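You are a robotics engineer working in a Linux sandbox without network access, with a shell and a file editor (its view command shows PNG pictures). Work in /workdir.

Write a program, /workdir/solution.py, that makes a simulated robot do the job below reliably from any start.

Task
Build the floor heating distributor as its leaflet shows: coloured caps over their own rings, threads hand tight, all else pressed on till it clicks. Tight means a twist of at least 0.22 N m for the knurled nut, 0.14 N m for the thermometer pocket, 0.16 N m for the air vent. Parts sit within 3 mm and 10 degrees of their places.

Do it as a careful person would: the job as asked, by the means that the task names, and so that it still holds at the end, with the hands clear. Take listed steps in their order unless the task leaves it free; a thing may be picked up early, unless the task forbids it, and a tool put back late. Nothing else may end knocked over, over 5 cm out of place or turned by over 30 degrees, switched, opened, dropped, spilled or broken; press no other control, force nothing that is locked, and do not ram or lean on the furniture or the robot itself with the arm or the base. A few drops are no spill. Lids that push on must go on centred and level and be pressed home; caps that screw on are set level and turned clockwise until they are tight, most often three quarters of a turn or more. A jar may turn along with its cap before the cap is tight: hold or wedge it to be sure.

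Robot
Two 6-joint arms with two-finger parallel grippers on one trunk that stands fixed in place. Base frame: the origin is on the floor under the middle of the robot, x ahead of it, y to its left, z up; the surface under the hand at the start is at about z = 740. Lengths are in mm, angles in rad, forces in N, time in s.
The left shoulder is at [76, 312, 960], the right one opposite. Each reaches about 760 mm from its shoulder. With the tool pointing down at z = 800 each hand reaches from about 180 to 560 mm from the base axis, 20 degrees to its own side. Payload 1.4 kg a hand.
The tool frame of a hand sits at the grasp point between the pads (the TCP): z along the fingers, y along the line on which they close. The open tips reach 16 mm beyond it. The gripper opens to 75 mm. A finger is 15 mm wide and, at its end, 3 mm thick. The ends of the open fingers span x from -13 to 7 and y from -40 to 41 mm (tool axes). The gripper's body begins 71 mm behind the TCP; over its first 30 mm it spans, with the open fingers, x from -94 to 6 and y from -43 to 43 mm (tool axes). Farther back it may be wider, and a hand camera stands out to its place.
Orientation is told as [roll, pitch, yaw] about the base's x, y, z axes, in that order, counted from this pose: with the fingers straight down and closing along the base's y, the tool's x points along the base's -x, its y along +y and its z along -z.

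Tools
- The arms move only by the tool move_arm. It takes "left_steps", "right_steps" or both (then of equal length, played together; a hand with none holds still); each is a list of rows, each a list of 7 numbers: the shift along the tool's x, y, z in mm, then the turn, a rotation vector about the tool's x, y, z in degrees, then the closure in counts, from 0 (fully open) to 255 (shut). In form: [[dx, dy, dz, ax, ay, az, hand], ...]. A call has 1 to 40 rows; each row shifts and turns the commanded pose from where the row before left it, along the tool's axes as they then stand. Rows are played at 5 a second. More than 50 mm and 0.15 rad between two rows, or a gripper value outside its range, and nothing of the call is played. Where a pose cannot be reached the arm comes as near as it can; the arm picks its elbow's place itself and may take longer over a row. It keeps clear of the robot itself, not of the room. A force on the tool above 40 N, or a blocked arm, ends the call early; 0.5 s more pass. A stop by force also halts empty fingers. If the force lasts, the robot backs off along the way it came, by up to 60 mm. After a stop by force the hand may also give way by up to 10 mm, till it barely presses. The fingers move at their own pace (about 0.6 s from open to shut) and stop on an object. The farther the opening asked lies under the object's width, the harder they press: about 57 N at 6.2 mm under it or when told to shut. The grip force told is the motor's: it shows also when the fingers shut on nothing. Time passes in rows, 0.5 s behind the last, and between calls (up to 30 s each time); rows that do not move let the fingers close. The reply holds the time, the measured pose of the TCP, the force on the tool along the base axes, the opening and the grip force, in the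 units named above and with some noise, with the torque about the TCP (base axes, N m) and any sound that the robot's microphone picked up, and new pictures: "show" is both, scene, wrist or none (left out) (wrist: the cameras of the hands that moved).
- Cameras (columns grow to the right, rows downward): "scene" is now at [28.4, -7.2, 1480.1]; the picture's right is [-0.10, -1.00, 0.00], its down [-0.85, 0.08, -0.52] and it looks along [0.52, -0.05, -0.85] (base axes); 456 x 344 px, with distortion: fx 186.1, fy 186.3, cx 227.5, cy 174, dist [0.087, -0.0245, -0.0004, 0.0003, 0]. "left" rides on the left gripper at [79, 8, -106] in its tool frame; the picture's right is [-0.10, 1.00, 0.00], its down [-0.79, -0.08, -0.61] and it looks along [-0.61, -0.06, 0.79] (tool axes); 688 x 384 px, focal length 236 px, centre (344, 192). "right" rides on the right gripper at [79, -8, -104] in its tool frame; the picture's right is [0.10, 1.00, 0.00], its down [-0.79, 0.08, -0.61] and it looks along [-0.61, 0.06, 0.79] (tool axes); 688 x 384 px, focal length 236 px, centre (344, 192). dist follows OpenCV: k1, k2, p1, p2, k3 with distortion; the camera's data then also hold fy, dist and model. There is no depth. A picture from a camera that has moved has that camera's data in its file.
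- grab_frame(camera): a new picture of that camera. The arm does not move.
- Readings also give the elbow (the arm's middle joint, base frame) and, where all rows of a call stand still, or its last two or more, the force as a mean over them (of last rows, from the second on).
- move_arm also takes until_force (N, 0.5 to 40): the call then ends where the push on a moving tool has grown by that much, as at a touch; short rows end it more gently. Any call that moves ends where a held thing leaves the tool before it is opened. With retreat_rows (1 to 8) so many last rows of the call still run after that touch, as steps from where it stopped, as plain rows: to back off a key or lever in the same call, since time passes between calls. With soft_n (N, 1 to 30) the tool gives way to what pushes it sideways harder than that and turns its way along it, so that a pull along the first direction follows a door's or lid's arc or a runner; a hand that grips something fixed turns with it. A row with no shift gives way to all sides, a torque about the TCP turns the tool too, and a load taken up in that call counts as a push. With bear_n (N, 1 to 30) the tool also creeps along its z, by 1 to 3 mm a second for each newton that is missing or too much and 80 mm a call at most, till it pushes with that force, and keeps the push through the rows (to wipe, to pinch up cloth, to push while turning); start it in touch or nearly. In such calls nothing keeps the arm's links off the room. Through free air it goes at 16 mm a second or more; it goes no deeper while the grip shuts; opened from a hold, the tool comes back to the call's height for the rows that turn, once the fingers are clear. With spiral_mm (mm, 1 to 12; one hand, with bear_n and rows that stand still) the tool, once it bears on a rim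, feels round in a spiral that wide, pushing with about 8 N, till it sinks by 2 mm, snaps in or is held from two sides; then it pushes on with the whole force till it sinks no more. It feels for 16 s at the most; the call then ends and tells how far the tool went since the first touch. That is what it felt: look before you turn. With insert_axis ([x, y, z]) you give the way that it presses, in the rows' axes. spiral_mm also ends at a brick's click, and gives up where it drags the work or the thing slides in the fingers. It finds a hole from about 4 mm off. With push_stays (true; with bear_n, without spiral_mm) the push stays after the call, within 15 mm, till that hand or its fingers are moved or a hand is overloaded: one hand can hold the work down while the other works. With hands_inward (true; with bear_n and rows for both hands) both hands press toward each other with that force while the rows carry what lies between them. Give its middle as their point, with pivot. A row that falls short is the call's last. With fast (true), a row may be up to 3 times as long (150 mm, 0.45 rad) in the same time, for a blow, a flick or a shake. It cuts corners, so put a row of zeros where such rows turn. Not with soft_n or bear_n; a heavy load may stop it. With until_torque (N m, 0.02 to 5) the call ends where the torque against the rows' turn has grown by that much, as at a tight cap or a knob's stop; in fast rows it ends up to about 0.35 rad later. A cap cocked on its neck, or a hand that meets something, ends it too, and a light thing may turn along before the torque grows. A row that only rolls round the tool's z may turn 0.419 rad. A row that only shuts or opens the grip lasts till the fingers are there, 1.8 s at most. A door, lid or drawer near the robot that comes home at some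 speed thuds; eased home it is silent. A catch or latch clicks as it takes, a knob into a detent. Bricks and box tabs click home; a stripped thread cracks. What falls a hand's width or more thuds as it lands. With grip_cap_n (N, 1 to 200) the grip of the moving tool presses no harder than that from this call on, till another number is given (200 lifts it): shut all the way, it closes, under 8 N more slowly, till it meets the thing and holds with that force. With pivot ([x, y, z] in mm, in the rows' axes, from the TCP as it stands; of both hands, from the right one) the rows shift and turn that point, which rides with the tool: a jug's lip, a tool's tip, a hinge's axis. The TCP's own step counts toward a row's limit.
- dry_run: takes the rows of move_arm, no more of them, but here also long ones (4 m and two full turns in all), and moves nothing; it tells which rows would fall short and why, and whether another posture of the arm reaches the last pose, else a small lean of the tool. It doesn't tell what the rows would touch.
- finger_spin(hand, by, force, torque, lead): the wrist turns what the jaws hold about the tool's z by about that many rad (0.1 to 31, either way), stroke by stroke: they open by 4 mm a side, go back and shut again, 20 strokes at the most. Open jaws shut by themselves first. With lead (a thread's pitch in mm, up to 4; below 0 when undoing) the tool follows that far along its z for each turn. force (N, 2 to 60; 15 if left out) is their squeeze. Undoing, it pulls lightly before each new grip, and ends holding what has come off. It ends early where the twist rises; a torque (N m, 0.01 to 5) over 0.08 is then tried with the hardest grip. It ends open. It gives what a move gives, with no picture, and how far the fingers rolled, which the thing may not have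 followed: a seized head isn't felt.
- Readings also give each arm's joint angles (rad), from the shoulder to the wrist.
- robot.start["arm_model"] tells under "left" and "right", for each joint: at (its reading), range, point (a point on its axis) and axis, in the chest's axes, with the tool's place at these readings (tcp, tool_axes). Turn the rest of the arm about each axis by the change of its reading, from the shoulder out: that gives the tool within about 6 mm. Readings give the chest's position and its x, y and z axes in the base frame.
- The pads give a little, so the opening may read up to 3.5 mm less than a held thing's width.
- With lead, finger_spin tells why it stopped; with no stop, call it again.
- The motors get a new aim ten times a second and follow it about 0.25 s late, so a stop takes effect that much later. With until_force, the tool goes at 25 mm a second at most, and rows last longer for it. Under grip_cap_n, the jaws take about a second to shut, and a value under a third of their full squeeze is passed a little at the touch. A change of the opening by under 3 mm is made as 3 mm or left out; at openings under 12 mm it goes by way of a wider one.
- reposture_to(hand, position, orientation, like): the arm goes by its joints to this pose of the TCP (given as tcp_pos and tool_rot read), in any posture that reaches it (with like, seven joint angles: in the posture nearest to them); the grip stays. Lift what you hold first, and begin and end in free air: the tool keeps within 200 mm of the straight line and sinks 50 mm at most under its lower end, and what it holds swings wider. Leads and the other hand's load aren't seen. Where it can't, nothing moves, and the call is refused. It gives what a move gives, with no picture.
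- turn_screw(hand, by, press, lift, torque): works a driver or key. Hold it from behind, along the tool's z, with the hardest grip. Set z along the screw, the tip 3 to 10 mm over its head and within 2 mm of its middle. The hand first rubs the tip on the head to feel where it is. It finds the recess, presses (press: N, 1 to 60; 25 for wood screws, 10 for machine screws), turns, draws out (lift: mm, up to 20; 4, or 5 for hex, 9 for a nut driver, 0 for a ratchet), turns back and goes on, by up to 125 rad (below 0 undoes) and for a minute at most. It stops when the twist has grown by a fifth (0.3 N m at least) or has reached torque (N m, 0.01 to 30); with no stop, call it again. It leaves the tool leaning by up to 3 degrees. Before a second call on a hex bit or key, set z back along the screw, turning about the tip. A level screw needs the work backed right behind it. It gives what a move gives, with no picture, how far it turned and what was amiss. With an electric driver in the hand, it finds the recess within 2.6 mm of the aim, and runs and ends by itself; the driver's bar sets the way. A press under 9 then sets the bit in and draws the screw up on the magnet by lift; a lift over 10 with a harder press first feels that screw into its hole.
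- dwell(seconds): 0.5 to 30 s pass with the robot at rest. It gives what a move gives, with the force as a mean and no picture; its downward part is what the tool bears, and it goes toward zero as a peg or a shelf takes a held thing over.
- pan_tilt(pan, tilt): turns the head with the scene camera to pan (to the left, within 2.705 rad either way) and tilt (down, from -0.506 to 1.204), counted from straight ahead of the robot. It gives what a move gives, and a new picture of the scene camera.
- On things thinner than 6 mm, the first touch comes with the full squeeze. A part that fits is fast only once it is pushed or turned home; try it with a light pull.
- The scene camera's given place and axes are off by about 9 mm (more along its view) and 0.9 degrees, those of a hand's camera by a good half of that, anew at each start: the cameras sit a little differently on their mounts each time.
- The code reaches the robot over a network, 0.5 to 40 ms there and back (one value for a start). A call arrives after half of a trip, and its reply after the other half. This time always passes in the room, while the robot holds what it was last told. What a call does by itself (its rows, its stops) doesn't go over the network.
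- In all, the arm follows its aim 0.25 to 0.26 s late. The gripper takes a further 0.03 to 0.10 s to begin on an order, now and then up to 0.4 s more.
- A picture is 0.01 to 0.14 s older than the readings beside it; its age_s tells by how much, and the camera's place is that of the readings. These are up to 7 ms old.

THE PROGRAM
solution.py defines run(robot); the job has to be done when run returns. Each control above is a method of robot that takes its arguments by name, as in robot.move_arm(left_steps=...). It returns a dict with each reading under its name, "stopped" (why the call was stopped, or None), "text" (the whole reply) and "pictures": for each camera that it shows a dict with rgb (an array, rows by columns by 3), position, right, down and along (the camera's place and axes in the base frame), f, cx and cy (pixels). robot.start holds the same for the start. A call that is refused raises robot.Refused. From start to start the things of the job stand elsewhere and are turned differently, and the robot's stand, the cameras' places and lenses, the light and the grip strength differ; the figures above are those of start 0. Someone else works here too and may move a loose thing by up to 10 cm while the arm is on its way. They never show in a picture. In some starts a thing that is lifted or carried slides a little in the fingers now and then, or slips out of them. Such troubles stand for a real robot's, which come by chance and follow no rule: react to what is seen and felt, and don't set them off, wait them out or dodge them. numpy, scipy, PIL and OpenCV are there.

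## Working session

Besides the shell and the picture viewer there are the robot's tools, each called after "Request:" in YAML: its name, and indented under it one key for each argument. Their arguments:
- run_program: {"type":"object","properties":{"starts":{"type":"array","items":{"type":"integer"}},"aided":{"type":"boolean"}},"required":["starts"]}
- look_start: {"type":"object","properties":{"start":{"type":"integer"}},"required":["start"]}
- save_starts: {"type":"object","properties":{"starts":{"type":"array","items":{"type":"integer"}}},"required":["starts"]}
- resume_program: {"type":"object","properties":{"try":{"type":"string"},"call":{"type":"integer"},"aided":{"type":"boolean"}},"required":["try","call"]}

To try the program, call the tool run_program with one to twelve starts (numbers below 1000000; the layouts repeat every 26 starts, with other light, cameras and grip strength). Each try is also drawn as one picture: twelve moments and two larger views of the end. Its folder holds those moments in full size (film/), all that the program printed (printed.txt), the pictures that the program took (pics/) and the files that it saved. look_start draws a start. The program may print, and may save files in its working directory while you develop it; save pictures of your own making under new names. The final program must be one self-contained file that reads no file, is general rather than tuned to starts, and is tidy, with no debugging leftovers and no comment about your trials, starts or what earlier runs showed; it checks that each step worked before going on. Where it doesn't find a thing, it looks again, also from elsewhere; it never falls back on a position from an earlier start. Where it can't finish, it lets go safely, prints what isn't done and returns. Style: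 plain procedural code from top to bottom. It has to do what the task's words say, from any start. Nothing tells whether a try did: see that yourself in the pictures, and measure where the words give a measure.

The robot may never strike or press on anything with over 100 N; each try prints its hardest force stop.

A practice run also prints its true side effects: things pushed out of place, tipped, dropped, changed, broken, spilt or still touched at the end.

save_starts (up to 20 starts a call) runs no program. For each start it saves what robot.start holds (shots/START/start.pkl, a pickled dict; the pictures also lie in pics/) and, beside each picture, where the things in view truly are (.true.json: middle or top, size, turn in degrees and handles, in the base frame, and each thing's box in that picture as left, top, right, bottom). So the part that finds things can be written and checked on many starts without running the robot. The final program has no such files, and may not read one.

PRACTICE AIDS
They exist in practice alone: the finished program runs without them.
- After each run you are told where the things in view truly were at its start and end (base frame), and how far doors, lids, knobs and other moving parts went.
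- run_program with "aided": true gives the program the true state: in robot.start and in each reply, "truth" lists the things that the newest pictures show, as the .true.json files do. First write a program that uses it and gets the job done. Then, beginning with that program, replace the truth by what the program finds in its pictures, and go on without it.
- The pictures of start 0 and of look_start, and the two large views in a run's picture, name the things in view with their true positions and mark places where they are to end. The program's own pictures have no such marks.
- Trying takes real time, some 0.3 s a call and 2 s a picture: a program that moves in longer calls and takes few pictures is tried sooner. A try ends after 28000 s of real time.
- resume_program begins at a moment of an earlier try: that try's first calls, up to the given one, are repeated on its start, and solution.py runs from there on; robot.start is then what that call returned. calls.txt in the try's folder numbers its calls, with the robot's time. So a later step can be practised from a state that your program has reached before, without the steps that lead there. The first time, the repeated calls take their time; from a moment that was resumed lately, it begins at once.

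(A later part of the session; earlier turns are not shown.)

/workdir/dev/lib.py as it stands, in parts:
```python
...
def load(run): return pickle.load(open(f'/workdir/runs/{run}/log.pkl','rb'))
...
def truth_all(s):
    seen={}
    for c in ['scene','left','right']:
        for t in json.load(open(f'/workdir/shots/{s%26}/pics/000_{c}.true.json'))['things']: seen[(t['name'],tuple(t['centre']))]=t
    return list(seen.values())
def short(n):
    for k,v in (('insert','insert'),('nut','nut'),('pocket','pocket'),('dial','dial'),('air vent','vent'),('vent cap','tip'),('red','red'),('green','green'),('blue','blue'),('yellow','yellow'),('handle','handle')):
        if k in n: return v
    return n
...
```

```bash
cd /workdir; cat src/e_find.py src/h_survey.py; cat dev/lib.py
```

```text
# --------------------------------------------------------------------------------- finding the parts

# Hue and its tolerance in degrees, and the least saturation, from logarithms of the colours' ratios.
TINTS = {'red': (8, 18, 0.3), 'orange': (46, 14, 0.3), 'brass': (73, 14, 0.27), 'yellow': (82, 11, 0.5),
         'green': (135, 24, 0.22), 'blue': (235, 25, 0.22)}
BOARD_TINT = np.float32([-0.1, 0, -0.03])
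SURE, LIKELY = 0.42, 0.3  # how well a part has to match the pictures


def log_colours(rgb):
    return np.log(cv2.GaussianBlur(rgb.astype(np.float32), (0, 0), 0.6) + 8)


def grey_of(view, earlier):
    """The colour that a grey as bright as the board has in this view."""
    points = np.mgrid[-150:150:20, -410:470:20, 1:2].reshape(3, -1).T.astype(float)
    points = points[in_sight(view, carry(inverse(view.camera), points))]
    points = points[~hidden(FIXTURE, points, view.camera[:3, 3])]
    colours = log_colours(view.rgb)
    if len(points) < 50:
        return earlier - earlier[1] + np.median(colours[~view.masked][:, 1])
    return np.median(sample(colours, project(view, carry(inverse(view.camera), points)))[0], 0) - BOARD_TINT


def tints(view):
    """How much each pixel looks like each stuff."""
    def ramp(x, width):
        return np.clip(0.5 + x / width, 0, 1)

    r, g, b = cv2.split(log_colours(view.rgb) - view.grey)
    saturation, hue = cv2.cartToPolar(r - g, g - b, angleInDegrees=True)
    maps = {stuff: ramp(spread - abs((hue - own + 180) % 360 - 180), 8) * ramp(saturation - least, 0.12)
            for stuff, (own, spread, least) in TINTS.items()}
    maps['steel'] = ramp(0.075 - saturation, 0.06) * ramp(g + 1.1, 0.4)
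    maps['black'] = ramp(-g - 0.65, 0.6) * ramp(0.2 - saturation, 0.1)
    return maps


def patch(view, point, radius, coarsest=0.0):
    """The piece of a view around a point, with pixels at least so many mm wide there."""
    ahead = carry(inverse(view.camera), point)
    per_mm = view.focal[0] / max(ahead[2], 60)
    half = radius * per_mm * length(ahead) / max(ahead[2], 60) + 8
    size = np.array(view.masked.shape[::-1])
    (u0, v0), (u1, v1) = (np.clip(project(view, ahead) + sign * half, 16 * (sign > 0), size - 16 * (sign < 0)).astype(int)
                          for sign in (-1, 1))
    full = np.array([u1 - u0, v1 - v0])
    size = np.ceil(full / max(1, coarsest * per_mm)).astype(int)
    rgb, masked = (cv2.resize(image[v0:v1, u0:u1], size, interpolation=cv2.INTER_AREA)
                   for image in (view.rgb, view.masked * np.uint8(255)))
    piece = Record(rgb=rgb, masked=masked > 0, focal=view.focal * size / full, dist=None, slopes=slopes_of(rgb),
                   centre=(view.centre - (u0, v0) + 0.5) * size / full - 0.5, camera=view.camera, grey=view.grey)
    piece.tints, piece.others = tints(piece), []
    return piece


def best_views(views, point, count=3):
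    """The views that show the point best: from near, with little in the way."""
    around = point + 12 * np.array([EX, -EX, EY, -EY, EZ])
    ranked = []
    for view in views:
        shown = in_sight(view, carry(inverse(view.camera), around)) & ~hidden(FIXTURE, around, view.camera[:3, 3])
        if shown.sum() >= 3:
            ranked.append((length(view.camera[:3, 3] - point) * (6 - shown.sum()) ** 0.7, len(ranked), view))
    return [view for *_, view in sorted(ranked)[:count]]


def patches_at(job, views, point, radius, but=None):
    """Pieces of the views around a point, each with the things that may hide what lies there."""
    things = [(FIXTURE, np.eye(4))] + [(part.kind.shape, part.pose) for part in job.parts
                                       if part.pose is not None and part is not but and length(part.pose[:3, 3] - point) < 200]
    pieces = [patch(view, point, radius) for view in views]
    for piece in pieces:
        piece.others = [(shape, inverse(piece.camera) @ pose) for shape, pose in things]
    return pieces


def match(pieces, kind, pose):
    """How well the part in this pose explains the edges and colours; None where too little of it shows."""
    marks, weights = [], []
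    for piece in pieces:
        o = outline(piece, kind.shape, inverse(piece.camera) @ pose, piece.others, 1.5)
        own = o.rim & (o.stuff == kind.stuff)
        if own.sum() >= 12:
            offset, strength = crossings(piece, o.uv, o.normal, 2.5)
            edges = (strength * np.exp(-0.5 * (offset / 1.1) ** 2)).max(1).mean()
            inside, outside = (sample(piece.tints[kind.stuff], o.uv[own] + step * o.normal[own]).mean() for step in (-2, 2.5))
            marks.append(edges + 0.4 * (inside - outside))
            weights.append(own.sum())
    return np.average(marks, weights=weights) if marks else None


def refine(pieces, kind, pose, spread, blurs=(2.5, 1.5, 1, 0.8)):
    """The pose drawn onto the edges; spread tells how far it may shift and turn, in the distributor's axes."""
    at = frame(middle(kind, pose))
    sights = [(piece, inverse(piece.camera) @ at, inverse(at) @ pose, edges_of(kind.shape, piece.others, 1.8))
              for piece in pieces]
    return at @ nudge(settle(sights, spread, blurs)[0]) @ inverse(at) @ pose


def fit_part(pieces, kind, pose, blurs=(2.5, 1.5, 1, 0.8)):
    """The match and pose of a part near this pose: as it rests there, or leaning if that is clearly better."""
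    flat = refine(pieces, kind, pose, (5, 5, 0.3, 0.01, 0.01, 0.2), blurs)
    leant = refine(pieces, kind, flat, (3, 3, 2, 0.15, 0.15, 0.15), blurs)
    marks = [match(pieces, kind, T) or 0 for T in (flat, leant)]
    return (marks[1], leant) if marks[1] > marks[0] + 0.04 else (marks[0], flat)


def rest_poses(kind, place):
    """The poses in which a part of this kind may lie about the place."""
    poses = []
    for tilt in kind.rests:
        period = 360 if 0 < tilt < 180 else {'pocket': 60, 'handle': 180}.get(kind.name, 1)
        poses += [resting(kind, place, yaw * DEG, tilt * DEG) for yaw in range(0, period, 15)]
    if kind.height < 25:
        for yaw in np.arange(4) * np.pi / 2:
            away = 22 * np.array([np.cos(yaw), np.sin(yaw)])
            if ground(place[:2] - away) > ground(place[:2] + away):
                poses += [resting(kind, place, yaw, tilt * DEG) for tilt in (24, 204)]
    if kind.name in HOLDERS:
        poses += [frame((*hole, 2.5)) for hole in holes(kind.name) if length(hole - place[:2]) < 25]
    return poses


def identify(job, views, kinds, place, but=None):
    """For each of the kinds, the best match and pose of such a part near the place."""
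    views = best_views(views, place)
    if not views:
        return []
    radius = max(kind.reach for kind in kinds) + 22
    shifts = np.mgrid[-14:15:2, -14:15:2, 0:1].reshape(3, -1).T
    coarse = [patch(view, place, radius, 1.2) for view in views]
    for piece in coarse:
        piece.edges = edge_maps(piece)
        ahead = carry(inverse(piece.camera), place + np.vstack([np.zeros(3), shifts]))
        piece.shifts = project(piece, ahead[1:]) - project(piece, ahead[0])
    fine, found = patches_at(job, views, place, radius, but), []
    for kind in kinds:
        tried = []
        for pose in rest_poses(kind, place):
            score = np.zeros(len(shifts))
            for piece in coarse:
                o = outline(piece, kind.shape, inverse(piece.camera) @ pose, spacing=3)
                own = o.rim & (o.stuff == kind.stuff)
                if own.sum() >= 5:
                    uv = o.uv + piece.shifts[:, None]
                    u, v = np.clip(uv.round().astype(int), 0, np.array(piece.masked.shape[::-1]) - 1).T
                    inside, outside = (sample(piece.tints[kind.stuff], uv[:, own] + step * o.normal[own]).mean(1)
                                       for step in (-2, 2.5))
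                    score += 2 * piece.edges[directions(o.normal)[:, None], v, u].mean(0) + 0.5 * (inside - outside)
            tried.append((score.max() / len(coarse), shifted(pose, shifts[score.argmax()])))
        tried.sort(key=lambda item: -item[0])
        picks = []
        for score, pose in tried:
            if len(picks) < 3 and score > max(0.12, 0.7 * tried[0][0]) and all(
                    angle(pose[:3, 2], other[:3, 2]) > 0.3 or kind.name == 'handle' for other in picks):
                picks.append(pose)
        if picks:
            found.append((*max((fit_part(fine, kind, pose) for pose in picks), key=lambda item: item[0]), kind))
    return found


def coloured_spots(job, views, stuffs):
    """Places on the bench over which the views agree that there is something of these stuffs."""
    x, y = np.mgrid[BENCH[0]:BENCH[1]:4, BENCH[2]:BENCH[3]:4]
    points = np.stack([x, y, x * 0], -1)
    floor = np.where((abs(x) < 20) & (abs(y) < 185), BAR_TOP, ground(points))
    layers = np.vstack([points + (floor + height)[..., None] * EZ for height in (12, 40)])
    votes, voters = {stuff: 0 for stuff in stuffs}, 0
    for view in views:
        to_camera = inverse(view.camera)
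        known = [piece for piece in distributor() if piece[0] != 'steel' or 'steel' in stuffs]
        known += [piece for part in job.parts if part.pose is not None for piece in moved(part.kind.shape.pieces, part.pose)]
        free = (~view.masked & ~cover(view, known, to_camera, 2)).astype(np.float32)
        ahead = carry(to_camera, layers)
        uv, maps = project(view, ahead), tints(view)
        weight = np.clip(sample(free, uv), 0, 1) * (ahead[..., 2] > 40) * (300 / (length(ahead) + 100)) ** 2
        voters = voters + weight
        for stuff in stuffs:
            votes[stuff] = votes[stuff] + weight * sample(maps[stuff], uv)
    spots = []
    for stuff in stuffs:
        share = cv2.GaussianBlur(votes[stuff] / (voters + 0.08), (0, 0), 1.0 if stuff == 'black' else 1.5)
        share = share if stuff == 'steel' else share[:len(x)]
        peaks = np.argwhere((share == cv2.dilate(share, np.ones((9, 9), np.uint8))) & (share > 0.2))
        peaks = sorted(peaks, key=lambda ij: -share[tuple(ij)])[:24]
        spots += [(stuff, layers[i % len(x), j] + 5 * EZ) for i, j in peaks]
    return spots


def overlapping(kind, pose, other):
    """Whether a part in this pose would lie where the other one is."""
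    axes = [carry(T, np.outer(np.linspace(0.15, 0.85, 5) * k.height, EZ)) for k, T in ((kind, pose), (other.kind, other.pose))]
    return length(axes[0][:, None] - axes[1]).min() < 12


def find_parts(job, views, least=SURE):
    """Looks in the views for all parts whose places are not known."""
    missing = [part for part in job.parts if part.pose is None and part.arm is None]
    kinds = {part.kind.name: part.kind for part in missing}.values()
    found = []
    for stuff, place in coloured_spots(job, views, sorted({kind.stuff for kind in kinds})) if missing else []:
        found += identify(job, views, [kind for kind in kinds if kind.stuff == stuff], place)
    for mark, pose, kind in sorted(found, key=lambda item: -item[0]):
        part = next((part for part in missing if part.kind is kind and part.pose is None), None)
        if part and mark > least and not any(other.pose is not None and overlapping(kind, pose, other) for other in job.parts):
            part.pose, part.mark = pose, mark
    return found


# ------------------------------------------------------------------------------------------ survey

PARK = (250, 480, 980, 0, 0)
# Views in the robot's base frame, for the left arm: x, y, z, heading and tilt in degrees.
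SURVEY = ((450, 140, 1000, -22, 25), (450, 60, 940, -35, 15), (330, 70, 980, -15, 0), (330, 260, 980, 0, 0),
          (330, 450, 980, 10, 0), (450, 450, 980, 5, 22), (480, 300, 970, -5, 22))
# Views close to the distributor, in its frame: x, y, z, heading beyond the straight one, tilt and roll.
CLOSE_VIEWS = ((-130, 150, 200, -30, 42, 0), (-90, 100, 150, 0, 52, 0), (-150, 60, 170, 32, 45, 0), (-170, 120, 190, 0, 30, 25))


def posture(arm, x, y, z, heading, tilt):
    return joints_for(arm.side, leaning((x, y * arm.side, z), heading * arm.side * DEG, tilt * DEG))[0]


def park(job, arm):
    sweep(job, arm, posture(arm, *PARK))


def survey(job, arm):
    """Looks over this arm's half of the table; the first time, this also calibrates the arm."""
    shots = []
    for place in SURVEY:
        sweep(job, arm, posture(arm, *place))
        shots.append((job.robot.grab_frame(camera=arm.name)['pictures'][arm.name], arm.q, arm.width))
    if not arm.sightings:
        fit_mount(arm, [shot[0] for shot in shots])
    views = [hand_view(arm, *shot) for shot in shots]
    for k in (0, 1, 6, 5, 2, 3, 4):
        locate_camera(job, arm, views[k])
    return views


def calibrate(job, arm):
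    """Looks at the distributor from the kind of postures in which the arm will work on it."""
    for x, y, z, heading, tilt, roll in CLOSE_VIEWS:
        place = np.array([x, y * arm.side, z], float)
        while True:
            T = leaning(place, heading_to(arm, place) + heading * arm.side * DEG, tilt * DEG) @ frame(turn=roll * DEG * EZ)
            if room(arm, T) > 0.08:
                break
            place[:2] -= 15 * unit(place[:2] - shoulder_of(arm)[:2])
        sweep(job, arm, motor_joints(arm, T)[0])
        look(job, arm)
import glob,pickle,sys,os,time,json
for _f in sorted(glob.glob('/workdir/src/[a-y]_*.py')): exec(compile(open(_f).read(),_f,'exec'))
np.set_printoptions(precision=2,suppress=True,linewidth=200)
def sheet(ims,cols,out='/workdir/v/a.png'):
    w=max(i.shape[1] for i in ims);h=max(i.shape[0] for i in ims)
    W=np.zeros((h*((len(ims)+cols-1)//cols),w*cols,3),np.uint8)
    for k,im in enumerate(ims): W[(k//cols)*h:(k//cols)*h+im.shape[0],(k%cols)*w:(k%cols)*w+im.shape[1]]=im
    cv2.imwrite(out,W[:,:,::-1])
def draw(view,items=(),sc=1,txt='',at=None,half=None,rot=True):
    rgb=view if isinstance(view,np.ndarray) else view.rgb;o=np.zeros(2)
    if at is not None:
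        half=np.broadcast_to(half,2);o=np.round(at)-half;rgb=cv2.getRectSubPix(rgb,tuple(int(x) for x in 2*half+1),tuple(map(float,np.round(at))))
    im=cv2.resize(rgb,None,fx=sc,fy=sc,interpolation=cv2.INTER_CUBIC)
    for uv,col in items:
        for u in uv: cv2.circle(im,tuple(((u-o+.5)*sc-.5).round().astype(int)),0 if sc<5 else 1,col,-1)
    if rot: im=im[::-1,::-1].copy()
    if txt: cv2.putText(im,txt,(3,13),0,.45,(0,0,0),3);cv2.putText(im,txt,(3,13),0,.45,(255,255,0),1)
    return im
def load(run): return pickle.load(open(f'/workdir/runs/{run}/log.pkl','rb'))
def new_job(robot,reply):
    job=Record(robot=robot,arms=[new_arm('left',1),new_arm('right',-1)],parts=[]);take_readings(job,reply)
    for a in job.arms: a.command=a.read;a.adrift=False
    return job
def truth_all(s):
    seen={}
    for c in ['scene','left','right']:
        for t in json.load(open(f'/workdir/shots/{s%26}/pics/000_{c}.true.json'))['things']: seen[(t['name'],tuple(t['centre']))]=t
    return list(seen.values())
def short(n):
    for k,v in (('insert','insert'),('nut','nut'),('pocket','pocket'),('dial','dial'),('air vent','vent'),('vent cap','tip'),('red','red'),('green','green'),('blue','blue'),('yellow','yellow'),('handle','handle')):
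        if k in n: return v
    return n
def replay(run):
    """calibrated job and the views of a logged run"""
    start,log,arms=load(run);job=new_job(None,start);job.arms=[Record(**a) for a in arms];views=[];truth={}
    for n,kw,r in log:
        if n=='grab_frame' and kw['camera']!='scene':
            arm=job.arms[kw['camera']=='right'];arm.local=np.eye(4);v=hand_view(arm,r['pictures'][arm.name],arm.q,arm.width);v.camera=tool_pose(arm)@camera_mount(arm);views.append(v)
        elif n!='grab_frame': take_readings(job,r)
        for t in r.get('truth',[]): truth[t['name'],tuple(t['centre'])]=t
    return job,views,list(truth.values())
STAND={0:(690,-65),1:(640,-15),2:(590,35),3:(690,-115),4:(640,85),5:(690,-15),6:(640,35),7:(640,-65),8:(690,-65),9:(640,-65),10:(690,-115),11:(590,35)}
def cached(robot):
    """job with the calibration of an earlier run of this start"""
    s=int(os.getcwd().split('start')[-1]);job=new_job(robot,robot.start)
    if not os.path.exists(f'/workdir/dev/cal{s}.pkl'): pickle.dump(load(f'009_start{s}')[2],open(f'/workdir/dev/cal{s}.pkl','wb'))
    job.arms=[Record(**a) for a in pickle.load(open(f'/workdir/dev/cal{s}.pkl','rb'))];take_readings(job,robot.start);job.s=s
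    for a in job.arms: a.command=a.read;a.adrift=False
    return job
def W(s,p): return np.array(p,float)-(*STAND[s],749)
def track(run):
    """commanded and measured joints after each plain move"""
    start,log,arms=load(run);job=new_job(None,start);cmd={a.name:a.read for a in job.arms};out=[]
    for k,(n,kw,r) in enumerate(log):
        if n=='grab_frame': continue
        take_readings(job,r)
        for a in job.arms:
            if a.name+'_steps' in kw:
                for row in kw[a.name+'_steps']:
                    if cmd[a.name] is not None: cmd[a.name]=cmd[a.name]@nudge(np.r_[row[:3],np.array(row[3:6])*DEG])
                if 'bear_n' in kw or r['stopped'] or 'out of reach' in r['text']: cmd[a.name]=None
                if cmd[a.name] is None: continue
                T,P,A=chain(a.side,a.q);tau=(np.cross(A,T[:3,3]-P)@a.force)/1000+A@a.torque
                out.append((k+1,a.name,joints_for(a.side,cmd[a.name])[0],a.q,tau,r['time_s']))
    return out
def revive(c):
    v=new_view(dict(rgb=c.rgb,f=c.f,cx=c.centre[0]+.5,cy=c.centre[1]+.5));v.masked=cover(v,gripper(c.width),inverse(c.mount),3);v.__dict__.update({k:x for k,x in vars(c).items() if k!='centre'});return v
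NAMES=['insert']*4+['nut']*4+list(COLOURS)+['pocket','vent','dial','tip','handle']
def parts(): return [Record(kind=KINDS[n],pose=None,arm=None,mark=0,seat=None) for n in NAMES]
```

```bash
cd /workdir; cat dev/ex.py dev/t19.py dev/t24.py dev/rec.py; cat solution.py | head -80; ls runs | tr '\n' ' '; ls dev; nproc; free -g
```

```text
from lib import *
from rec import Rec
def pinch(point,heading,tilt,pad=(-1,0,5)): return leaning(point,heading,tilt*DEG)@frame(-np.array(pad,float))
def goto(job,arm,T,z=140):
    A=tool_pose(arm)
    if A[2,3]<z-20: glide(job,arm,raised(A,z-A[2,3]),pace=25,rest=0)
    U=raised(T,max(0,z-T[2,3]));assert room(arm,U)>0,room(arm,U);sweep(job,arm,motor_joints(arm,U)[0],30);glide(job,arm,T,pace=20)
def peek(job,arm,tag,names=()):
    v=look(job,arm);T=job.robot.log[-1][2].get('truth',[])
    print('LOOK',len(job.robot.log),tag,v.located,round(getattr(v,'fit',0),2),'tool',tool_pose(arm)[:3,3],[(short(t['name']),W(job.s,t['centre']).tolist(),t['tilt'],t['yaw']) for t in T if short(t['name']) in names and (abs(W(job.s,t['centre'])[0])<40 or length(W(job.s,t['centre'])-tool_pose(arm)[:3,3])<50)],flush=True)
    return v
def pos(arm): return tool_pose(arm)[:3,3]
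def pick(job,arm,P,tilt,width,heading=None,pad=(-1,0,5),force=200):
    G=pinch(P,heading_to(arm,P) if heading is None else heading,tilt,pad);arm.grip=counts(width)
    goto(job,arm,raised(G,45));look(job,arm);glide(job,arm,G);print('at',pos(arm)-G[:3,3]);set_grip(job,arm,0,force);print('gripped',pos(arm)-G[:3,3]);arm.part=1
    glide(job,arm,raised(G,40))
VERB=[True]
def wrap(f):
    def run(robot):
        sys.stdout=open('out.txt','w');robot=Rec(robot,VERB[0]);job=cached(robot)
        try: f(job,robot,*job.arms)
        finally: robot.save([vars(a) for a in job.arms])
    return run

def tau_of(a):
    T,P,A=chain(a.side,a.q);return (np.cross(A,T[:3,3]-P)@a.force)/1000+A@a.torque
def rep(job,a,tag): print(f"{tag:12s} t={job.reply['time_s']} lag",(aim_of(a)-a.q)/DEG,'d',a.read[:3,3]-a.command[:3,3],'tau',tau_of(a),'F',a.force,job.reply['stopped'] or '',flush=True)
def wait(job,t): take_readings(job,job.robot.dwell(seconds=t))
def pose_of(part): return part.pose
def in_hand(job,arm,v,spread=(.7,.5,.7,.01,.002,.01)):
    """refines arm.hold (part in tool frame)"""
    x,fit,pr=settle([(v,inverse(camera_mount(arm)),arm.hold,edges_of(arm.part.shape,spacing=1.5))],spread,(3,2,1.2,.8,.8));arm.hold=nudge(x)@arm.hold
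    print('  inhand %.2f'%fit,x[:3],x[3:]/DEG);v.hold=arm.hold
def take(job,arm,kind,base,h,tilt,width,heading=None,pad=(-1,0,5),force=200):
    pick(job,arm,base+h*EZ,tilt,width,heading,pad,force);arm.part=KINDS[kind];G=pinch(base+h*EZ,heading_to(arm,base) if heading is None else heading,tilt,pad);arm.hold=inverse(G)@frame(base)
def held(arm): return tool_pose(arm)@arm.hold
def tool_for(arm,foot_at,heading):
    """tool pose with the held part upright at foot_at"""
    R=arm.hold[:3,:3].T;z=R@EZ;turn=heading-np.arctan2(z[1],z[0]);return frame(foot_at,turn*EZ)@inverse(arm.hold)
def servo(job,arm,target,heading,n=4,names=()):
    off=np.zeros(3)
    for k in range(n):
        glide(job,arm,shifted(tool_for(arm,target,heading),off));v=peek(job,arm,'servo',names);in_hand(job,arm,v);e=target-held(arm)[:3,3];print('  err',e)
        if length(e[:2])<.6 and abs(e[2])<1.5: break
        off=off+true_pose(arm,aim_of(arm))[:3,3]-shifted(tool_for(arm,target,heading),off)[:3,3]+e
    return off
def sound(job): return [l for l in job.reply['text'].split('\n') if l.startswith('heard')] or ''
def press(job,arm,F,T=None,n=4,rest=2):
    T=tool_pose(arm) if T is None else T;P=carry(T,arm.hold[:3,3]);q=pushing(arm,T,P,-F*EZ);q0=aim_of(arm)
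    play(job,arm,[q0+(q-q0)*k/n for k in range(1,n+1)] if length(q-q0)<.1*n else swing(arm,q0,q,12),rest=rest);H=held(arm)
    print(f'press {F} t={job.reply["time_s"]} foot',H[:3,3],'axis',H[:2,2]/DEG,'F',arm.force,'lag',(aim_of(arm)-arm.q)/DEG,job.reply['stopped'] or '',sound(job),flush=True)

def upright_at(arm,foot_at):
    T=tool_pose(arm);return tool_for(arm,foot_at,np.arctan2(T[1,2],T[0,2]))
def ramp(job,arm,forces):
    for F in forces:
        press(job,arm,F,upright_at(arm,held(arm)[:3,3]))
        if sound(job): return True
def lower(job,arm,S,h,off,zs):
    for z in zs:
        glide(job,arm,shifted(tool_for(arm,S+z*EZ,h),off),pace=2);print('lower',z,held(arm)[:3,3],arm.force,sound(job))
        if held(arm)[2,3]>S[2]+z+5: break
def strokes(job,arm,P,tilt,n,half,width,F=2,force=200,pad=(1,0,8),names=()):
    h0=heading_to(arm,P);z=P[2]
    for k in range(n):
        G=lambda a: pinch(P,h0+a*DEG,tilt,pad)
        arm.grip=counts(width);play(job,arm,[],rest=1);h=tool_pose(arm);a0=(np.arctan2(h[1,2],h[0,2])-h0)/DEG
        play(job,arm,[motor_joints(arm,G(a))[0] for a in np.linspace(a0,half,int(abs(half-a0)/7)+2)[1:]]);peek(job,arm,'open',names)
        set_grip(job,arm,0,force)
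        for a0,a1 in ((half,0),(0,-half)):
            play(job,arm,[pushing(arm,G(a),P,-F*EZ) for a in np.linspace(a0,a1,6)[1:]],rest=2);T=tool_pose(arm);c=carry(T,pad)
            print(f' stroke {k} to {a1}: at {(np.arctan2(T[1,2],T[0,2])-h0)/DEG:.1f}',c,'F',arm.force,'Tz %.2f'%(arm.torque[2]),'lag',(aim_of(arm)-arm.q)/DEG,'w',arm.width,job.reply['stopped'] or '',sound(job),flush=True)
        play(job,arm,[motor_joints(arm,pinch(P,np.arctan2(T[1,2],T[0,2]),tilt,pad))[0]],rest=0)

def again(run):
    """decorator: go on from the end of that run, with its arms"""
    def deco(f):
        def go(robot):
            sys.stdout=open('out.txt','w');robot=Rec(robot,VERB[0]);job=new_job(robot,robot.start);job.s=int(run.split('start')[-1].split('_')[0])
            job.arms=[Record(**a) for a in load(run)[2]];take_readings(job,robot.start)
            try: f(job,robot,*job.arms)
            finally: robot.save([vars(a) for a in job.arms])
        return go
    return deco
def true_of(job,name,near):
    T=[t for t in job.robot.log[-1][2].get('truth',[]) if short(t['name'])==name and length(W(job.s,t['centre'])[:2]-near[:2])<25]
    return [(W(job.s,t['centre']).tolist(),t['tilt'],t['yaw']) for t in T]
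def strokes2(job,arm,P,tilt,n,half,width,F=2,force=200,pad=(1,0,8),name='nut',stop=9,every=1):
    h0=heading_to(arm,P);P=np.array(P,float)
    for k in range(n):
        G=lambda a: pinch(P,h0+a*DEG,tilt,pad)
        arm.grip=counts(width);play(job,arm,[],rest=1);h=tool_pose(arm);a0=(np.arctan2(h[1,2],h[0,2])-h0)/DEG
        play(job,arm,[motor_joints(arm,G(a))[0] for a in np.linspace(a0,half,int(abs(half-a0)/7)+2)[1:]])
        if k%every==0: look(job,arm);print('   true',true_of(job,name,P))
        set_grip(job,arm,0,force);worst=0
        for a0,a1 in ((half,0),(0,-half)):
            play(job,arm,[pushing(arm,G(a),P,-F*EZ) for a in np.linspace(a0,a1,6)[1:]],rest=2);T=tool_pose(arm);c=carry(T,pad);at=(np.arctan2(T[1,2],T[0,2])-h0)/DEG
            tz=arm.torque[2]+np.cross(T[:3,3]-c,arm.force)[2]/1000;worst=max(worst,tz)
            print(f' s{k} to {a1}: at {at:.1f}',c.round(1),'F',arm.force,'Tz %.2f %.2f'%(arm.torque[2],tz),'lag',((aim_of(arm)-arm.q)/DEG).round(1),'w',arm.width,job.reply['stopped'] or '',sound(job),flush=True)
        play(job,arm,[motor_joints(arm,pinch(P,np.arctan2(T[1,2],T[0,2]),tilt,pad))[0]],rest=0)
        if worst>stop: break

def hd(arm): T=tool_pose(arm);return np.arctan2(T[1,2],T[0,2])
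def tz(arm,P): return arm.torque[2]+np.cross(pos(arm)-P,arm.force)[2]/1000
def screw(job,arm,P,tilt,n,half,width,name,force=200,stop=.15,step=8,pad=(1,0,8),pitch=1.5,F=2):
    h0=heading_to(arm,P);P=np.array(P,float);total=0
    for k in range(n):
        G=lambda a: pinch(P,h0+a*DEG,tilt,pad)
        arm.grip=counts(width);a0=(hd(arm)-h0)/DEG
        play(job,arm,[motor_joints(arm,G(a))[0] for a in [a0,*np.linspace(a0,half,int(abs(half-a0)/8)+2)[1:]]],rest=0)
        if k%5==0: look(job,arm);print('   true',true_of(job,name,P))
        set_grip(job,arm,0,force);a0=(hd(arm)-h0)/DEG
        why=play(job,arm,[pushing(arm,G(a),P,-F*EZ) for a in np.linspace(half,-half,int(2*half/step)+2)[1:]],rest=0,**({'until_torque':stop} if stop else {}));at=(hd(arm)-h0)/DEG;total+=a0-at;P[2]-=pitch*(a0-at)/360
        print(f' s{k} t={job.reply["time_s"]} {a0:.1f}..{at:.1f} sum {total:.0f}',carry(tool_pose(arm),pad).round(1),'F',arm.force,'Tz %.2f'%tz(arm,P),'w',arm.width,arm_gf(job,arm),why or '',sound(job),flush=True)
        if why or tz(arm,P)>.25: break
    return P
def arm_gf(job,arm): return job.reply[arm.name+'_gripper_force']
def fine(job,arm,P,tilt,steps,name,pad=(1,0,8)):
    h=hd(arm)
    for d in steps:
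        play(job,arm,[motor_joints(arm,pinch(P,h-d*DEG,tilt,pad))[0]],rest=2)
        print(f'  fine {d}: at {(h-hd(arm))/DEG:.1f} Tz {tz(arm,P):.2f}',arm.force,arm.width,job.reply['stopped'] or '',sound(job),flush=True)
        if sound(job) or job.reply['stopped']: break
    look(job,arm);print('   true',true_of(job,name,P))
    play(job,arm,[motor_joints(arm,pinch(P,hd(arm),tilt,pad))[0]],rest=1)
def regrip(job,arm,P,tilt,half,width,pad=(1,0,8),force=200):
    h0=heading_to(arm,P);arm.grip=counts(width);a0=(hd(arm)-h0)/DEG
    play(job,arm,[motor_joints(arm,pinch(P,h0+a*DEG,tilt,pad))[0] for a in [a0,*np.linspace(a0,half,int(abs(half-a0)/8)+2)[1:]]],rest=0);set_grip(job,arm,0,force)
def let_go(job,arm,width):
    set_grip(job,arm,width);arm.part=None;glide(job,arm,raised(tool_pose(arm),45),pace=20)
def put(job,arm,S,above,zs,name):
    h=heading_to(arm,S);goto(job,arm,tool_for(arm,S+(above+8)*EZ,h),z=max(140,S[2]+above+50));off=servo(job,arm,S+above*EZ,h,3,[name]);lower(job,arm,S,h,off,zs);look(job,arm);print('   true',true_of(job,name,S))
def click(job,arm,name,forces):
    T=upright_at(arm,held(arm)[:3,3]);P=T[:3,3]
    for F in forces:
        press(job,arm,F,upright_at(arm,held(arm)[:3,3]),n=3)
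        if sound(job) or job.reply['stopped']: break
    look(job,arm);print('   true',true_of(job,name,P));glide(job,arm,T,pace=8);print('unloaded',held(arm)[:3,3],arm.force)
    look(job,arm);print('   true',true_of(job,name,P))
    for F in (-3,-6):
        press(job,arm,F,upright_at(arm,held(arm)[:3,3]),n=3)
    look(job,arm);print('   pulled',true_of(job,name,P));glide(job,arm,T,pace=8)
def around(job,arm,P,views):
    for dh,tilt,up in views:
        T=leaning(P+up*EZ,heading_to(arm,P)+dh*DEG,tilt*DEG)
        if room(arm,T)>0.03: goto(job,arm,T,z=90);look(job,arm)
from lib import *
def sviews(s):
    out=[]
    for c in D[s][0]:
        c.f=c.focal[0];c.width=75;out.append(revive(c))
    return out
D=pickle.load(open('survey.pkl','rb'));ALL=pickle.load(open('all.pkl','rb'))
def score(shape,P,views,blur=.8):
    t=n=0
    for v in views:
        o=outline(v,shape,inverse(v.camera)@P,spacing=1.5)
        if len(o.uv)>5: off,st=crossings(v,o.uv,o.normal,3);t+=(st*np.exp(-.5*(off/blur)**2)).max(1).sum();n+=len(st)
    return t/max(n,1)
if __name__=='__main__':
  GT={}
  for s in range(12):
    V=sviews(s);GT[s]=[];line=''
    for t in ALL[s]:
        n=short(t['name'])
        if n not in KINDS: continue
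        K=KINDS[n];c=W(s,t['centre']);vs=sorted([v for v in V if in_sight(v,carry(inverse(v.camera),[c]))[0]],key=lambda v:length(v.camera[:3,3]-c))[:4]
        cand=[frame(c,spin(a*DEG*EZ)@spin(t['tilt']*DEG*EY))@frame((0,0,-K.height/2)) for a in (np.arange(0,360,10) if 3<t['tilt']<177 else [0])]
        P=max(cand,key=lambda P:score(K.shape,P,vs,1.));x,fit,_=settle([(v,inverse(v.camera)@P,np.eye(4),edges_of(K.shape,spacing=1.5)) for v in vs],[1,1,1,.05,.05,.1],(1.5,1,.8));P=P@nudge(x)
        GT[s].append((n,P));line+=f' {n}{len(vs)} {fit:.2f}/{length(middle(K,P)-c):.1f}' if fit<.3 or length(middle(K,P)-c)>1.5 else ''
    print(s,line,flush=True)
  pickle.dump(GT,open('gt.pkl','wb'))
from t19 import *
GT=pickle.load(open('gt.pkl','rb'));OUT={}
for s in map(int,sys.argv[1:]):
    V=sviews(s);V=V[:7]+V[11:18]+V[7:11]+V[18:];g=np.zeros(3)
    for v in V: v.grey=g=grey_of(v,g);v.slopes=None
    job=Record(parts=parts());t0=time.process_time();found=find_parts(job,V,0.2);dt=time.process_time()-t0;line=''
    for p in job.parts:
        if p.pose is None: line+=f' [{p.kind.name} MISSING]';continue
        c=middle(p.kind,p.pose);e=[(length(middle(p.kind,P)-c),angle(P[:3,2],p.pose[:3,2])/DEG) for n,P in GT[s] if n==p.kind.name]
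        d,a=min(e) if e else (0,0);line+=f' {p.kind.name[:3]}{p.mark*100:.0f}'+(f'<{d:.0f}mm,{a:.0f}>' if d>2.5 or a>7 else '')
    wrong=sorted([(m,k.name) for m,P,k in found if not any(p.kind is k and p.pose is not None and length(middle(k,p.pose)-middle(k,P))<12 for p in job.parts)])[::-1]
    print(s,f'{dt:.0f}s n{len(found)}',line,'| wrong',' '.join(f'{n[:3]}{m*100:.0f}' for m,n in wrong[:5]),flush=True)
    pickle.dump([(p.kind.name,p.pose) for p in job.parts],open(f'found{s}.pkl','wb'))
import pickle,sys,time,numpy as np
class Rec:
    """logs every call"""
    def __init__(s,robot,verbose=False):
        s.r=robot;s.start=robot.start;s.Refused=robot.Refused;s.log=[];s.verbose=verbose;s.last=robot.start
    def __getattr__(s,n):
        def f(**kw):
            r=getattr(s.r,n)(**kw);s.log.append((n,kw,r))
            if s.verbose and n!='grab_frame':
                h='right' if 'right_steps' in kw or kw.get('hand')=='right' else 'left'
                extra=[l for l in r['text'].split('\n') if not l.startswith(('left_','right_','chest','head','time_s')) and 'allow a turn' not in l]
                print(f"  [{len(s.log)}] t={r['time_s']} {h[0]} n={len(kw.get(h+'_steps',[]))} { {k:v for k,v in kw.items() if 'steps' not in k} } F={r[h+'_contact_force']} T={r[h+'_ft_torque']} w={r[h+'_gripper_width']} gf={r[h+'_gripper_force']} {r['stopped'] or ''} {extra or ''}",flush=True)
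            return r
        return f
    def save(s,extra=None): pickle.dump((s.start,s.log,extra),open('log.pkl','wb'))
import sys; sys.path.insert(0,'/workdir/dev')
from ex import *
VERB[0]=False
def insert(job,L,at,y):
    take(job,L,'insert',W(job.s,at),39,48,45);S=np.array([0,y,SEAT_TOP]);put(job,L,S,4,(-8,-20,-27),'insert');return S
def away(job,a): goto(job,a,pinch((-100,100*a.side,170),0,40));park(job,a)
def nut(job,R,at,S):
    take(job,R,'nut',W(job.s,at),11,46,60,pad=(1,0,8));put(job,R,S,30,(15,3,-5,-9),'nut')
def cap(job,a,name,at,S):
    take(job,a,name,W(job.s,at),12,46,62,pad=(1,0,8));put(job,a,S,40,(30,24,20,16,12),name);click(job,a,name,(3,6,9,12,15,18,21,24));let_go(job,a,60);look(job,a);print('   true',true_of(job,name,S))
def vent(job,R,at):
    take(job,R,'vent',W(job.s,at),38,40,60,pad=(1,0,8));S=np.array([0,VENT_Y,BAR_TOP]);put(job,R,S,4,(-1,-4,-7,-10),'vent');return np.r_[S[:2],carry(tool_pose(R),(1,0,8))[2]]
def tip(job,R,at):
    take(job,R,'tip',W(job.s,at),10,46,45,pad=(1,0,8));S=np.array([0,VENT_Y,112.]);put(job,R,S,5,(-2,-6,-9,-12),'tip');click(job,R,'tip',(3,6,9,12,15,18,21,24));let_go(job,R,50);look(job,R);print('   true',true_of(job,'tip',S))
V=((0,10,60),(0,45,45),(50,35,40),(-50,35,40),(0,25,30))
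@wrap
def run(job,robot,L,R):
    s=job.s;park(job,R);park(job,L)
    if s==11:
        S=insert(job,L,(491,368,749),-31);click(job,L,'insert',(6,12,18));let_go(job,L,40);away(job,L);cap(job,R,'green',(374,-83,740),S)
    if s in(2,6):
        S=insert(job,L,(567,395,749) if s==2 else (498,355,749),-31);let_go(job,L,40);away(job,L);nut(job,R,(524,-285,749) if s==2 else (515,-320,749),S)
        P=screw(job,R,np.r_[S[:2],74],46,22,35,48,'nut',force=200 if s==2 else 12,stop=.15 if s==2 else None)
        if s==2: regrip(job,R,P,46,30,48);fine(job,R,P,46,[*range(1,13),14,16,18,20,23,26,30,35,40,45,50],'nut')
        else: regrip(job,R,P,46,30,48,force=12);fine(job,R,P,46,[2,4,6,8,12,16,24],'nut');set_grip(job,R,48);set_grip(job,R,48,200);let_go(job,R,50);cap(job,R,'green',(330,-222,740),S)
    if s in(7,9,8):
        P=vent(job,R,(STAND[s][0]-65,-310,749+4));P=screw(job,R,P,40,24,35,46,'vent',force=12 if s==8 else 200,stop=None if s==8 else .12,step=8 if s!=9 else 4,pitch=1)
        regrip(job,R,P,40,30,46,force=12 if s==8 else 200);fine(job,R,P,40,{7:[1,2,3,4],9:[*range(1,13),14,16,18,20,23,26,30,35,40,45,50],8:[2,4,6,8,12,16,24]}[s],'vent');set_grip(job,R,46,200);let_go(job,R,50)
        if s!=9: tip(job,R,{7:(509,-210,749),8:(420,-216,740)}[s])
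    if s==1:
        around(job,R,W(s,(425,-295,749)),V+((90,10,30),(-90,10,30)));around(job,R,W(s,(306,-339,749)),((0,0,100),(0,-10,150)));around(job,R,W(s,(575,-260,780)),V[1:4]);around(job,R,W(s,(542,-160,757)),V[1:4]);around(job,R,W(s,(486,-436,757)),V[:4]);park(job,R)
        around(job,L,W(s,(416,316,775)),V);around(job,L,W(s,(455,412,775)),V[1:4])
    if s==4:
        around(job,L,W(s,(491,377,755)),V);around(job,L,W(s,(400,273,750)),V);park(job,L);around(job,R,W(s,(433,-236,756)),V)
    if s==3:
        around(job,L,W(s,(547,14,775)),V);around(job,L,W(s,(503,202,751)),V);park(job,L);around(job,R,W(s,(520,-391,755)),V)
        for name,at,h in (('green',(520,-391,744),12),('nut',(516,-536,743),11)):
            take(job,R,name,W(s,at),h,40,70,pad=(1,0,8));peek(job,R,'leaning pick',[name]);glide(job,R,raised(tool_pose(R),0));goto(job,R,pinch(W(s,(420,-330 if name=='nut' else -400,740+h+1)),0,40,(1,0,8)));let_go(job,R,60);peek(job,R,'put',[name])
    if s in(0,5,10):
        a=R if s==5 else L;rng=np.random.default_rng(s);out=[];sweep(job,a,posture(a,400,300,900,0,10));robot.log.clear();t0=time.time()
        while len(out)<1500 and time.time()-t0<600:
            D=rng.uniform(170,470);b=rng.uniform(-1.2,.8)*a.side;P=np.array([60+D*np.cos(b),300*a.side+D*np.sin(b),rng.choice([rng.uniform(745,790),rng.uniform(790,960)])])
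            T=leaning(P,b+rng.uniform(-2.2,2.2),rng.uniform(-55,60)*DEG);q,bend=joints_for(a.side,T)
            if min((q-JOINT_LOW).min(),(JOINT_HIGH-q).min(),bend-.2)<.02: continue
            d=change(a.command,T);r=robot.r.dry_run(**{a.name+'_steps':[[*map(float,d[:3]),*map(float,d[3:]/DEG),0]]});out.append((T,q,r['text']))
        pickle.dump(out,open('probe.pkl','wb'));print(len(out),time.time()-t0)
007_start0 007_start21 007_start3 007_start8 008_start8 009_start0 009_start1 009_start10 009_start11 009_start2 009_start3 009_start4 009_start5 009_start6 009_start7 009_start8 009_start9 010_start1 011_start1 012_start1 013_start1 014_start11 015_start11 016_start1 016_start10 016_start11 016_start2 016_start3 016_start4 016_start5 016_start6 016_start7 016_start8 016_start9 __pycache__
all.pkl
arm.py
ba.pkl
base.py
cal1.pkl
cal10.pkl
cal11.pkl
cal2.pkl
cal3.pkl
cal4.pkl
cal5.pkl
cal6.pkl
cal7.pkl
cal8.pkl
cal9.pkl
cam.py
cams.pkl
close.pkl
col.pkl
ex.py
f1.py
f2.py
f3.py
f4.py
found0.pkl
found1.pkl
found10.pkl
found11.pkl
found2.pkl
found3.pkl
found4.pkl
found5.pkl
found6.pkl
found7.pkl
found8.pkl
found9.pkl
g1.py
geo.py
gt.pkl
kin0.py
lib.py
models.py
mont.py
mounts.pkl
o1
o2
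probe.npy
rec.py
survey.pkl
t1.py
t10.py
t11.py
t12.py
t13.py
t14.py
t15.py
t16.py
t17.py
t18.py
t19.py
t2.py
t20.py
t21.py
t22.py
t23.py
t24.py
t3.py
t4.py
t5.py
t6.py
t7.py
t8.py
t9.py
t9b.py
2
               total        used        free      shared  buff/cache   available
Mem:               3           0           3           0           0           3
Swap:              0           0           0
```

View /workdir/start0/pics/000_scene.png

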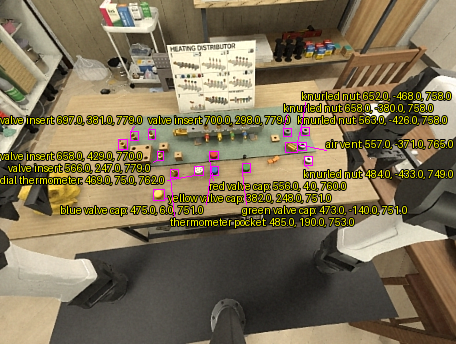

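```bash
cd /workdir; ls runs/016_start1 runs/016_start1/pics | head -30; head -c 600 runs/016_start1/calls.txt; du -sh runs; df -h . | tail -1
cd dev; cat > q.py <<'E'
from lib import *
for s in range(26):
    T=truth_all(s);line=''
    for t in T:
        n=short(t['name'])
        if n in('tip','handle','dial','pocket','vent'): line+=f" {n[:3]}({t['centre'][0]:.0f},{t['centre'][1]:.0f},{t['centre'][2]-749:.0f},t{t['tilt']})"
    print(s,line)
print(T[0])
E
python3 q.py; python3 -c "
import pickle;s,l,e=pickle.load(open('/workdir/runs/016_start1/log.pkl','rb'))
for n,kw,r in l[:6]: print(n,{k:(v if k!='pictures' else {c:{a:b for a,b in p.items() if a!='rgb'} for c,p in v.items()}) for k,v in r.items() if k in('pictures','time_s','text')} if n=='grab_frame' else '')
" | cut -c1-900
```

```text
runs/016_start1:
calls.txt
film
film.png
log.pkl
out.txt
pics
printed.txt
solution.py

runs/016_start1/pics:
000_left.json
000_left.png
000_right.json
000_right.png
000_scene.json
000_scene.png
006_right.json
006_right.png
011_right.json
011_right.png
015_right.json
015_right.png
021_right.json
021_right.png
026_right.json
026_right.png
031_right.json
031_right.png
036_right.json
1 1.4 s move_arm
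2 3.7 s move_arm
3 6.6 s move_arm
4 7.8 s move_arm
5 7.8 s grab_frame
6 9.0 s move_arm
7 10.8 s move_arm
8 12.1 s move_arm
9 12.1 s grab_frame
10 13.1 s move_arm
11 15.7 s move_arm
12 17.0 s move_arm
13 17.0 s grab_frame
14 18.2 s move_arm
15 21.9 s move_arm
16 23.3 s move_arm
17 23.3 s grab_frame
18 24.5 s move_arm
19 26.8 s move_arm
20 28.4 s move_arm
21 28.4 s grab_frame
22 29.6 s move_arm
23 33.1 s move_arm
24 34.5 s move_arm
25 34.5 s grab_frame
26 35.7 s move_arm
27 41.6 s move_arm
28 42.9 s move_arm
29 43.0 s grab_frame
30 44.1 s move_arm
31 47.3 s move_arm
32 48.2 s mo879M	runs
/dev/vda        252G  2.7G   79G   4% /
0  poc(485,190,4,t90) dia(469,75,13,t0) ven(557,-371,16,t90) tip(532,-142,8,t0)
1  poc(606,370,13,t90) dia(416,316,13,t0) ven(575,-260,36,t0) tip(542,-160,8,t0)
2  poc(392,379,2,t76) dia(361,349,13,t0) ven(609,-223,16,t90) tip(299,-74,-1,t0) han(404,-107,0,t90)
3  poc(503,202,2,t75) dia(547,14,22,t180) ven(663,-366,16,t90) tip(447,-238,-1,t0)
4  poc(491,377,13,t90) dia(635,542,22,t0) ven(433,-236,7,t90) tip(442,-175,-1,t0)
5  poc(680,270,13,t90) dia(626,334,22,t0) ven(659,-318,16,t90) tip(457,-294,-1,t0)
6  poc(442,412,4,t90) dia(513,466,22,t11) ven(575,-210,36,t0) tip(410,-49,-1,t0)
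7  poc(432,406,4,t90) dia(410,334,13,t0) ven(575,-310,36,t0) tip(509,-210,8,t0)
8  poc(525,250,5,t94) dia(460,357,13,t0) ven(625,-310,36,t0) tip(420,-216,-1,t0)
9  poc(516,273,13,t90) dia(655,240,22,t0) ven(575,-310,36,t0) tip(432,-187,-1,t0)
10  poc(704,287,13,t90) dia(634,218,22,t0) ven(661,-346,16,t90) tip(467,-205,-1,t0)
11  poc(401,330,2,t75) dia(441,165,22,t180) ven(392,-349,7,t90) tip(442,-147,8,t0)
12  poc(420,277,4,t90) dia(511,317,22,t0) ven(518,-272,16,t90) tip(449,-154,-1,t180)
13  poc(526,230,13,t90) dia(461,241,13,t0) ven(590,-443,16,t90) tip(443,-328,-1,t180)
14  poc(624,328,13,t90) dia(446,427,13,t0) ven(506,-351,16,t90) tip(504,-175,8,t0)
15  poc(668,461,13,t90) dia(440,399,13,t0) ven(453,-229,7,t90) tip(406,-158,-1,t0) han(425,-74,0,t90)
16  poc(555,233,13,t90) dia(552,302,22,t0) ven(437,-533,7,t90) tip(308,-323,-1,t0) han(410,-306,1,t90)
17  poc(511,451,4,t90) dia(475,178,13,t0) ven(625,-310,36,t0) tip(484,-204,-1,t0)
18  poc(443,581,4,t90) dia(622,436,22,t0) ven(407,-252,7,t90) tip(498,-137,8,t0)
19  poc(605,245,13,t90) dia(511,214,22,t0) ven(613,-361,16,t90) tip(506,-343,8,t0)
20  poc(413,68,4,t90) dia(562,454,13,t0) ven(395,-388,7,t90) tip(437,-289,8,t0)
21  poc(524,555,4,t90) dia(456,159,13,t180) ven(575,-210,36,t0) tip(453,-231,-1,t180)
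22  poc(488,278,4,t90) dia(567,86,22,t0) ven(506,-129,7,t90) tip(440,-186,-1,t0)
23  poc(371,145,4,t90) dia(579,228,22,t0) ven(525,-310,36,t0) tip(318,-205,-1,t0)
24  poc(655,326,13,t90) dia(450,379,13,t0) ven(575,-210,36,t0) tip(452,-193,-1,t180) han(440,-254,0,t90)
25  poc(442,434,2,t76) dia(443,343,13,t0) ven(575,-260,36,t0) tip(471,-180,-1,t0)
{'name': 'valve insert', 'centre': [418.0, 400.0, 770.0], 'size': [23.0, 23.0, 60.0], 'yaw': 179.0, 'tilt': 0, 'foot_top_z': [740.0, 800.0]}
move_arm 
move_arm 
move_arm 
move_arm 
grab_frame {'text': 'taken', 'pictures': {'right': {'position': array([ 327.2, -304.9,  900. ]), 'right': array([-0.1535,  0.9876, -0.0346]), 'down': array([0.6463, 0.1267, 0.7525]), 'along': array([ 0.7474,  0.0931, -0.6577]), 'f': 235.9, 'cx': 344.0, 'cy': 192.0, 'age_s': 0.118}}}
move_arm 
```

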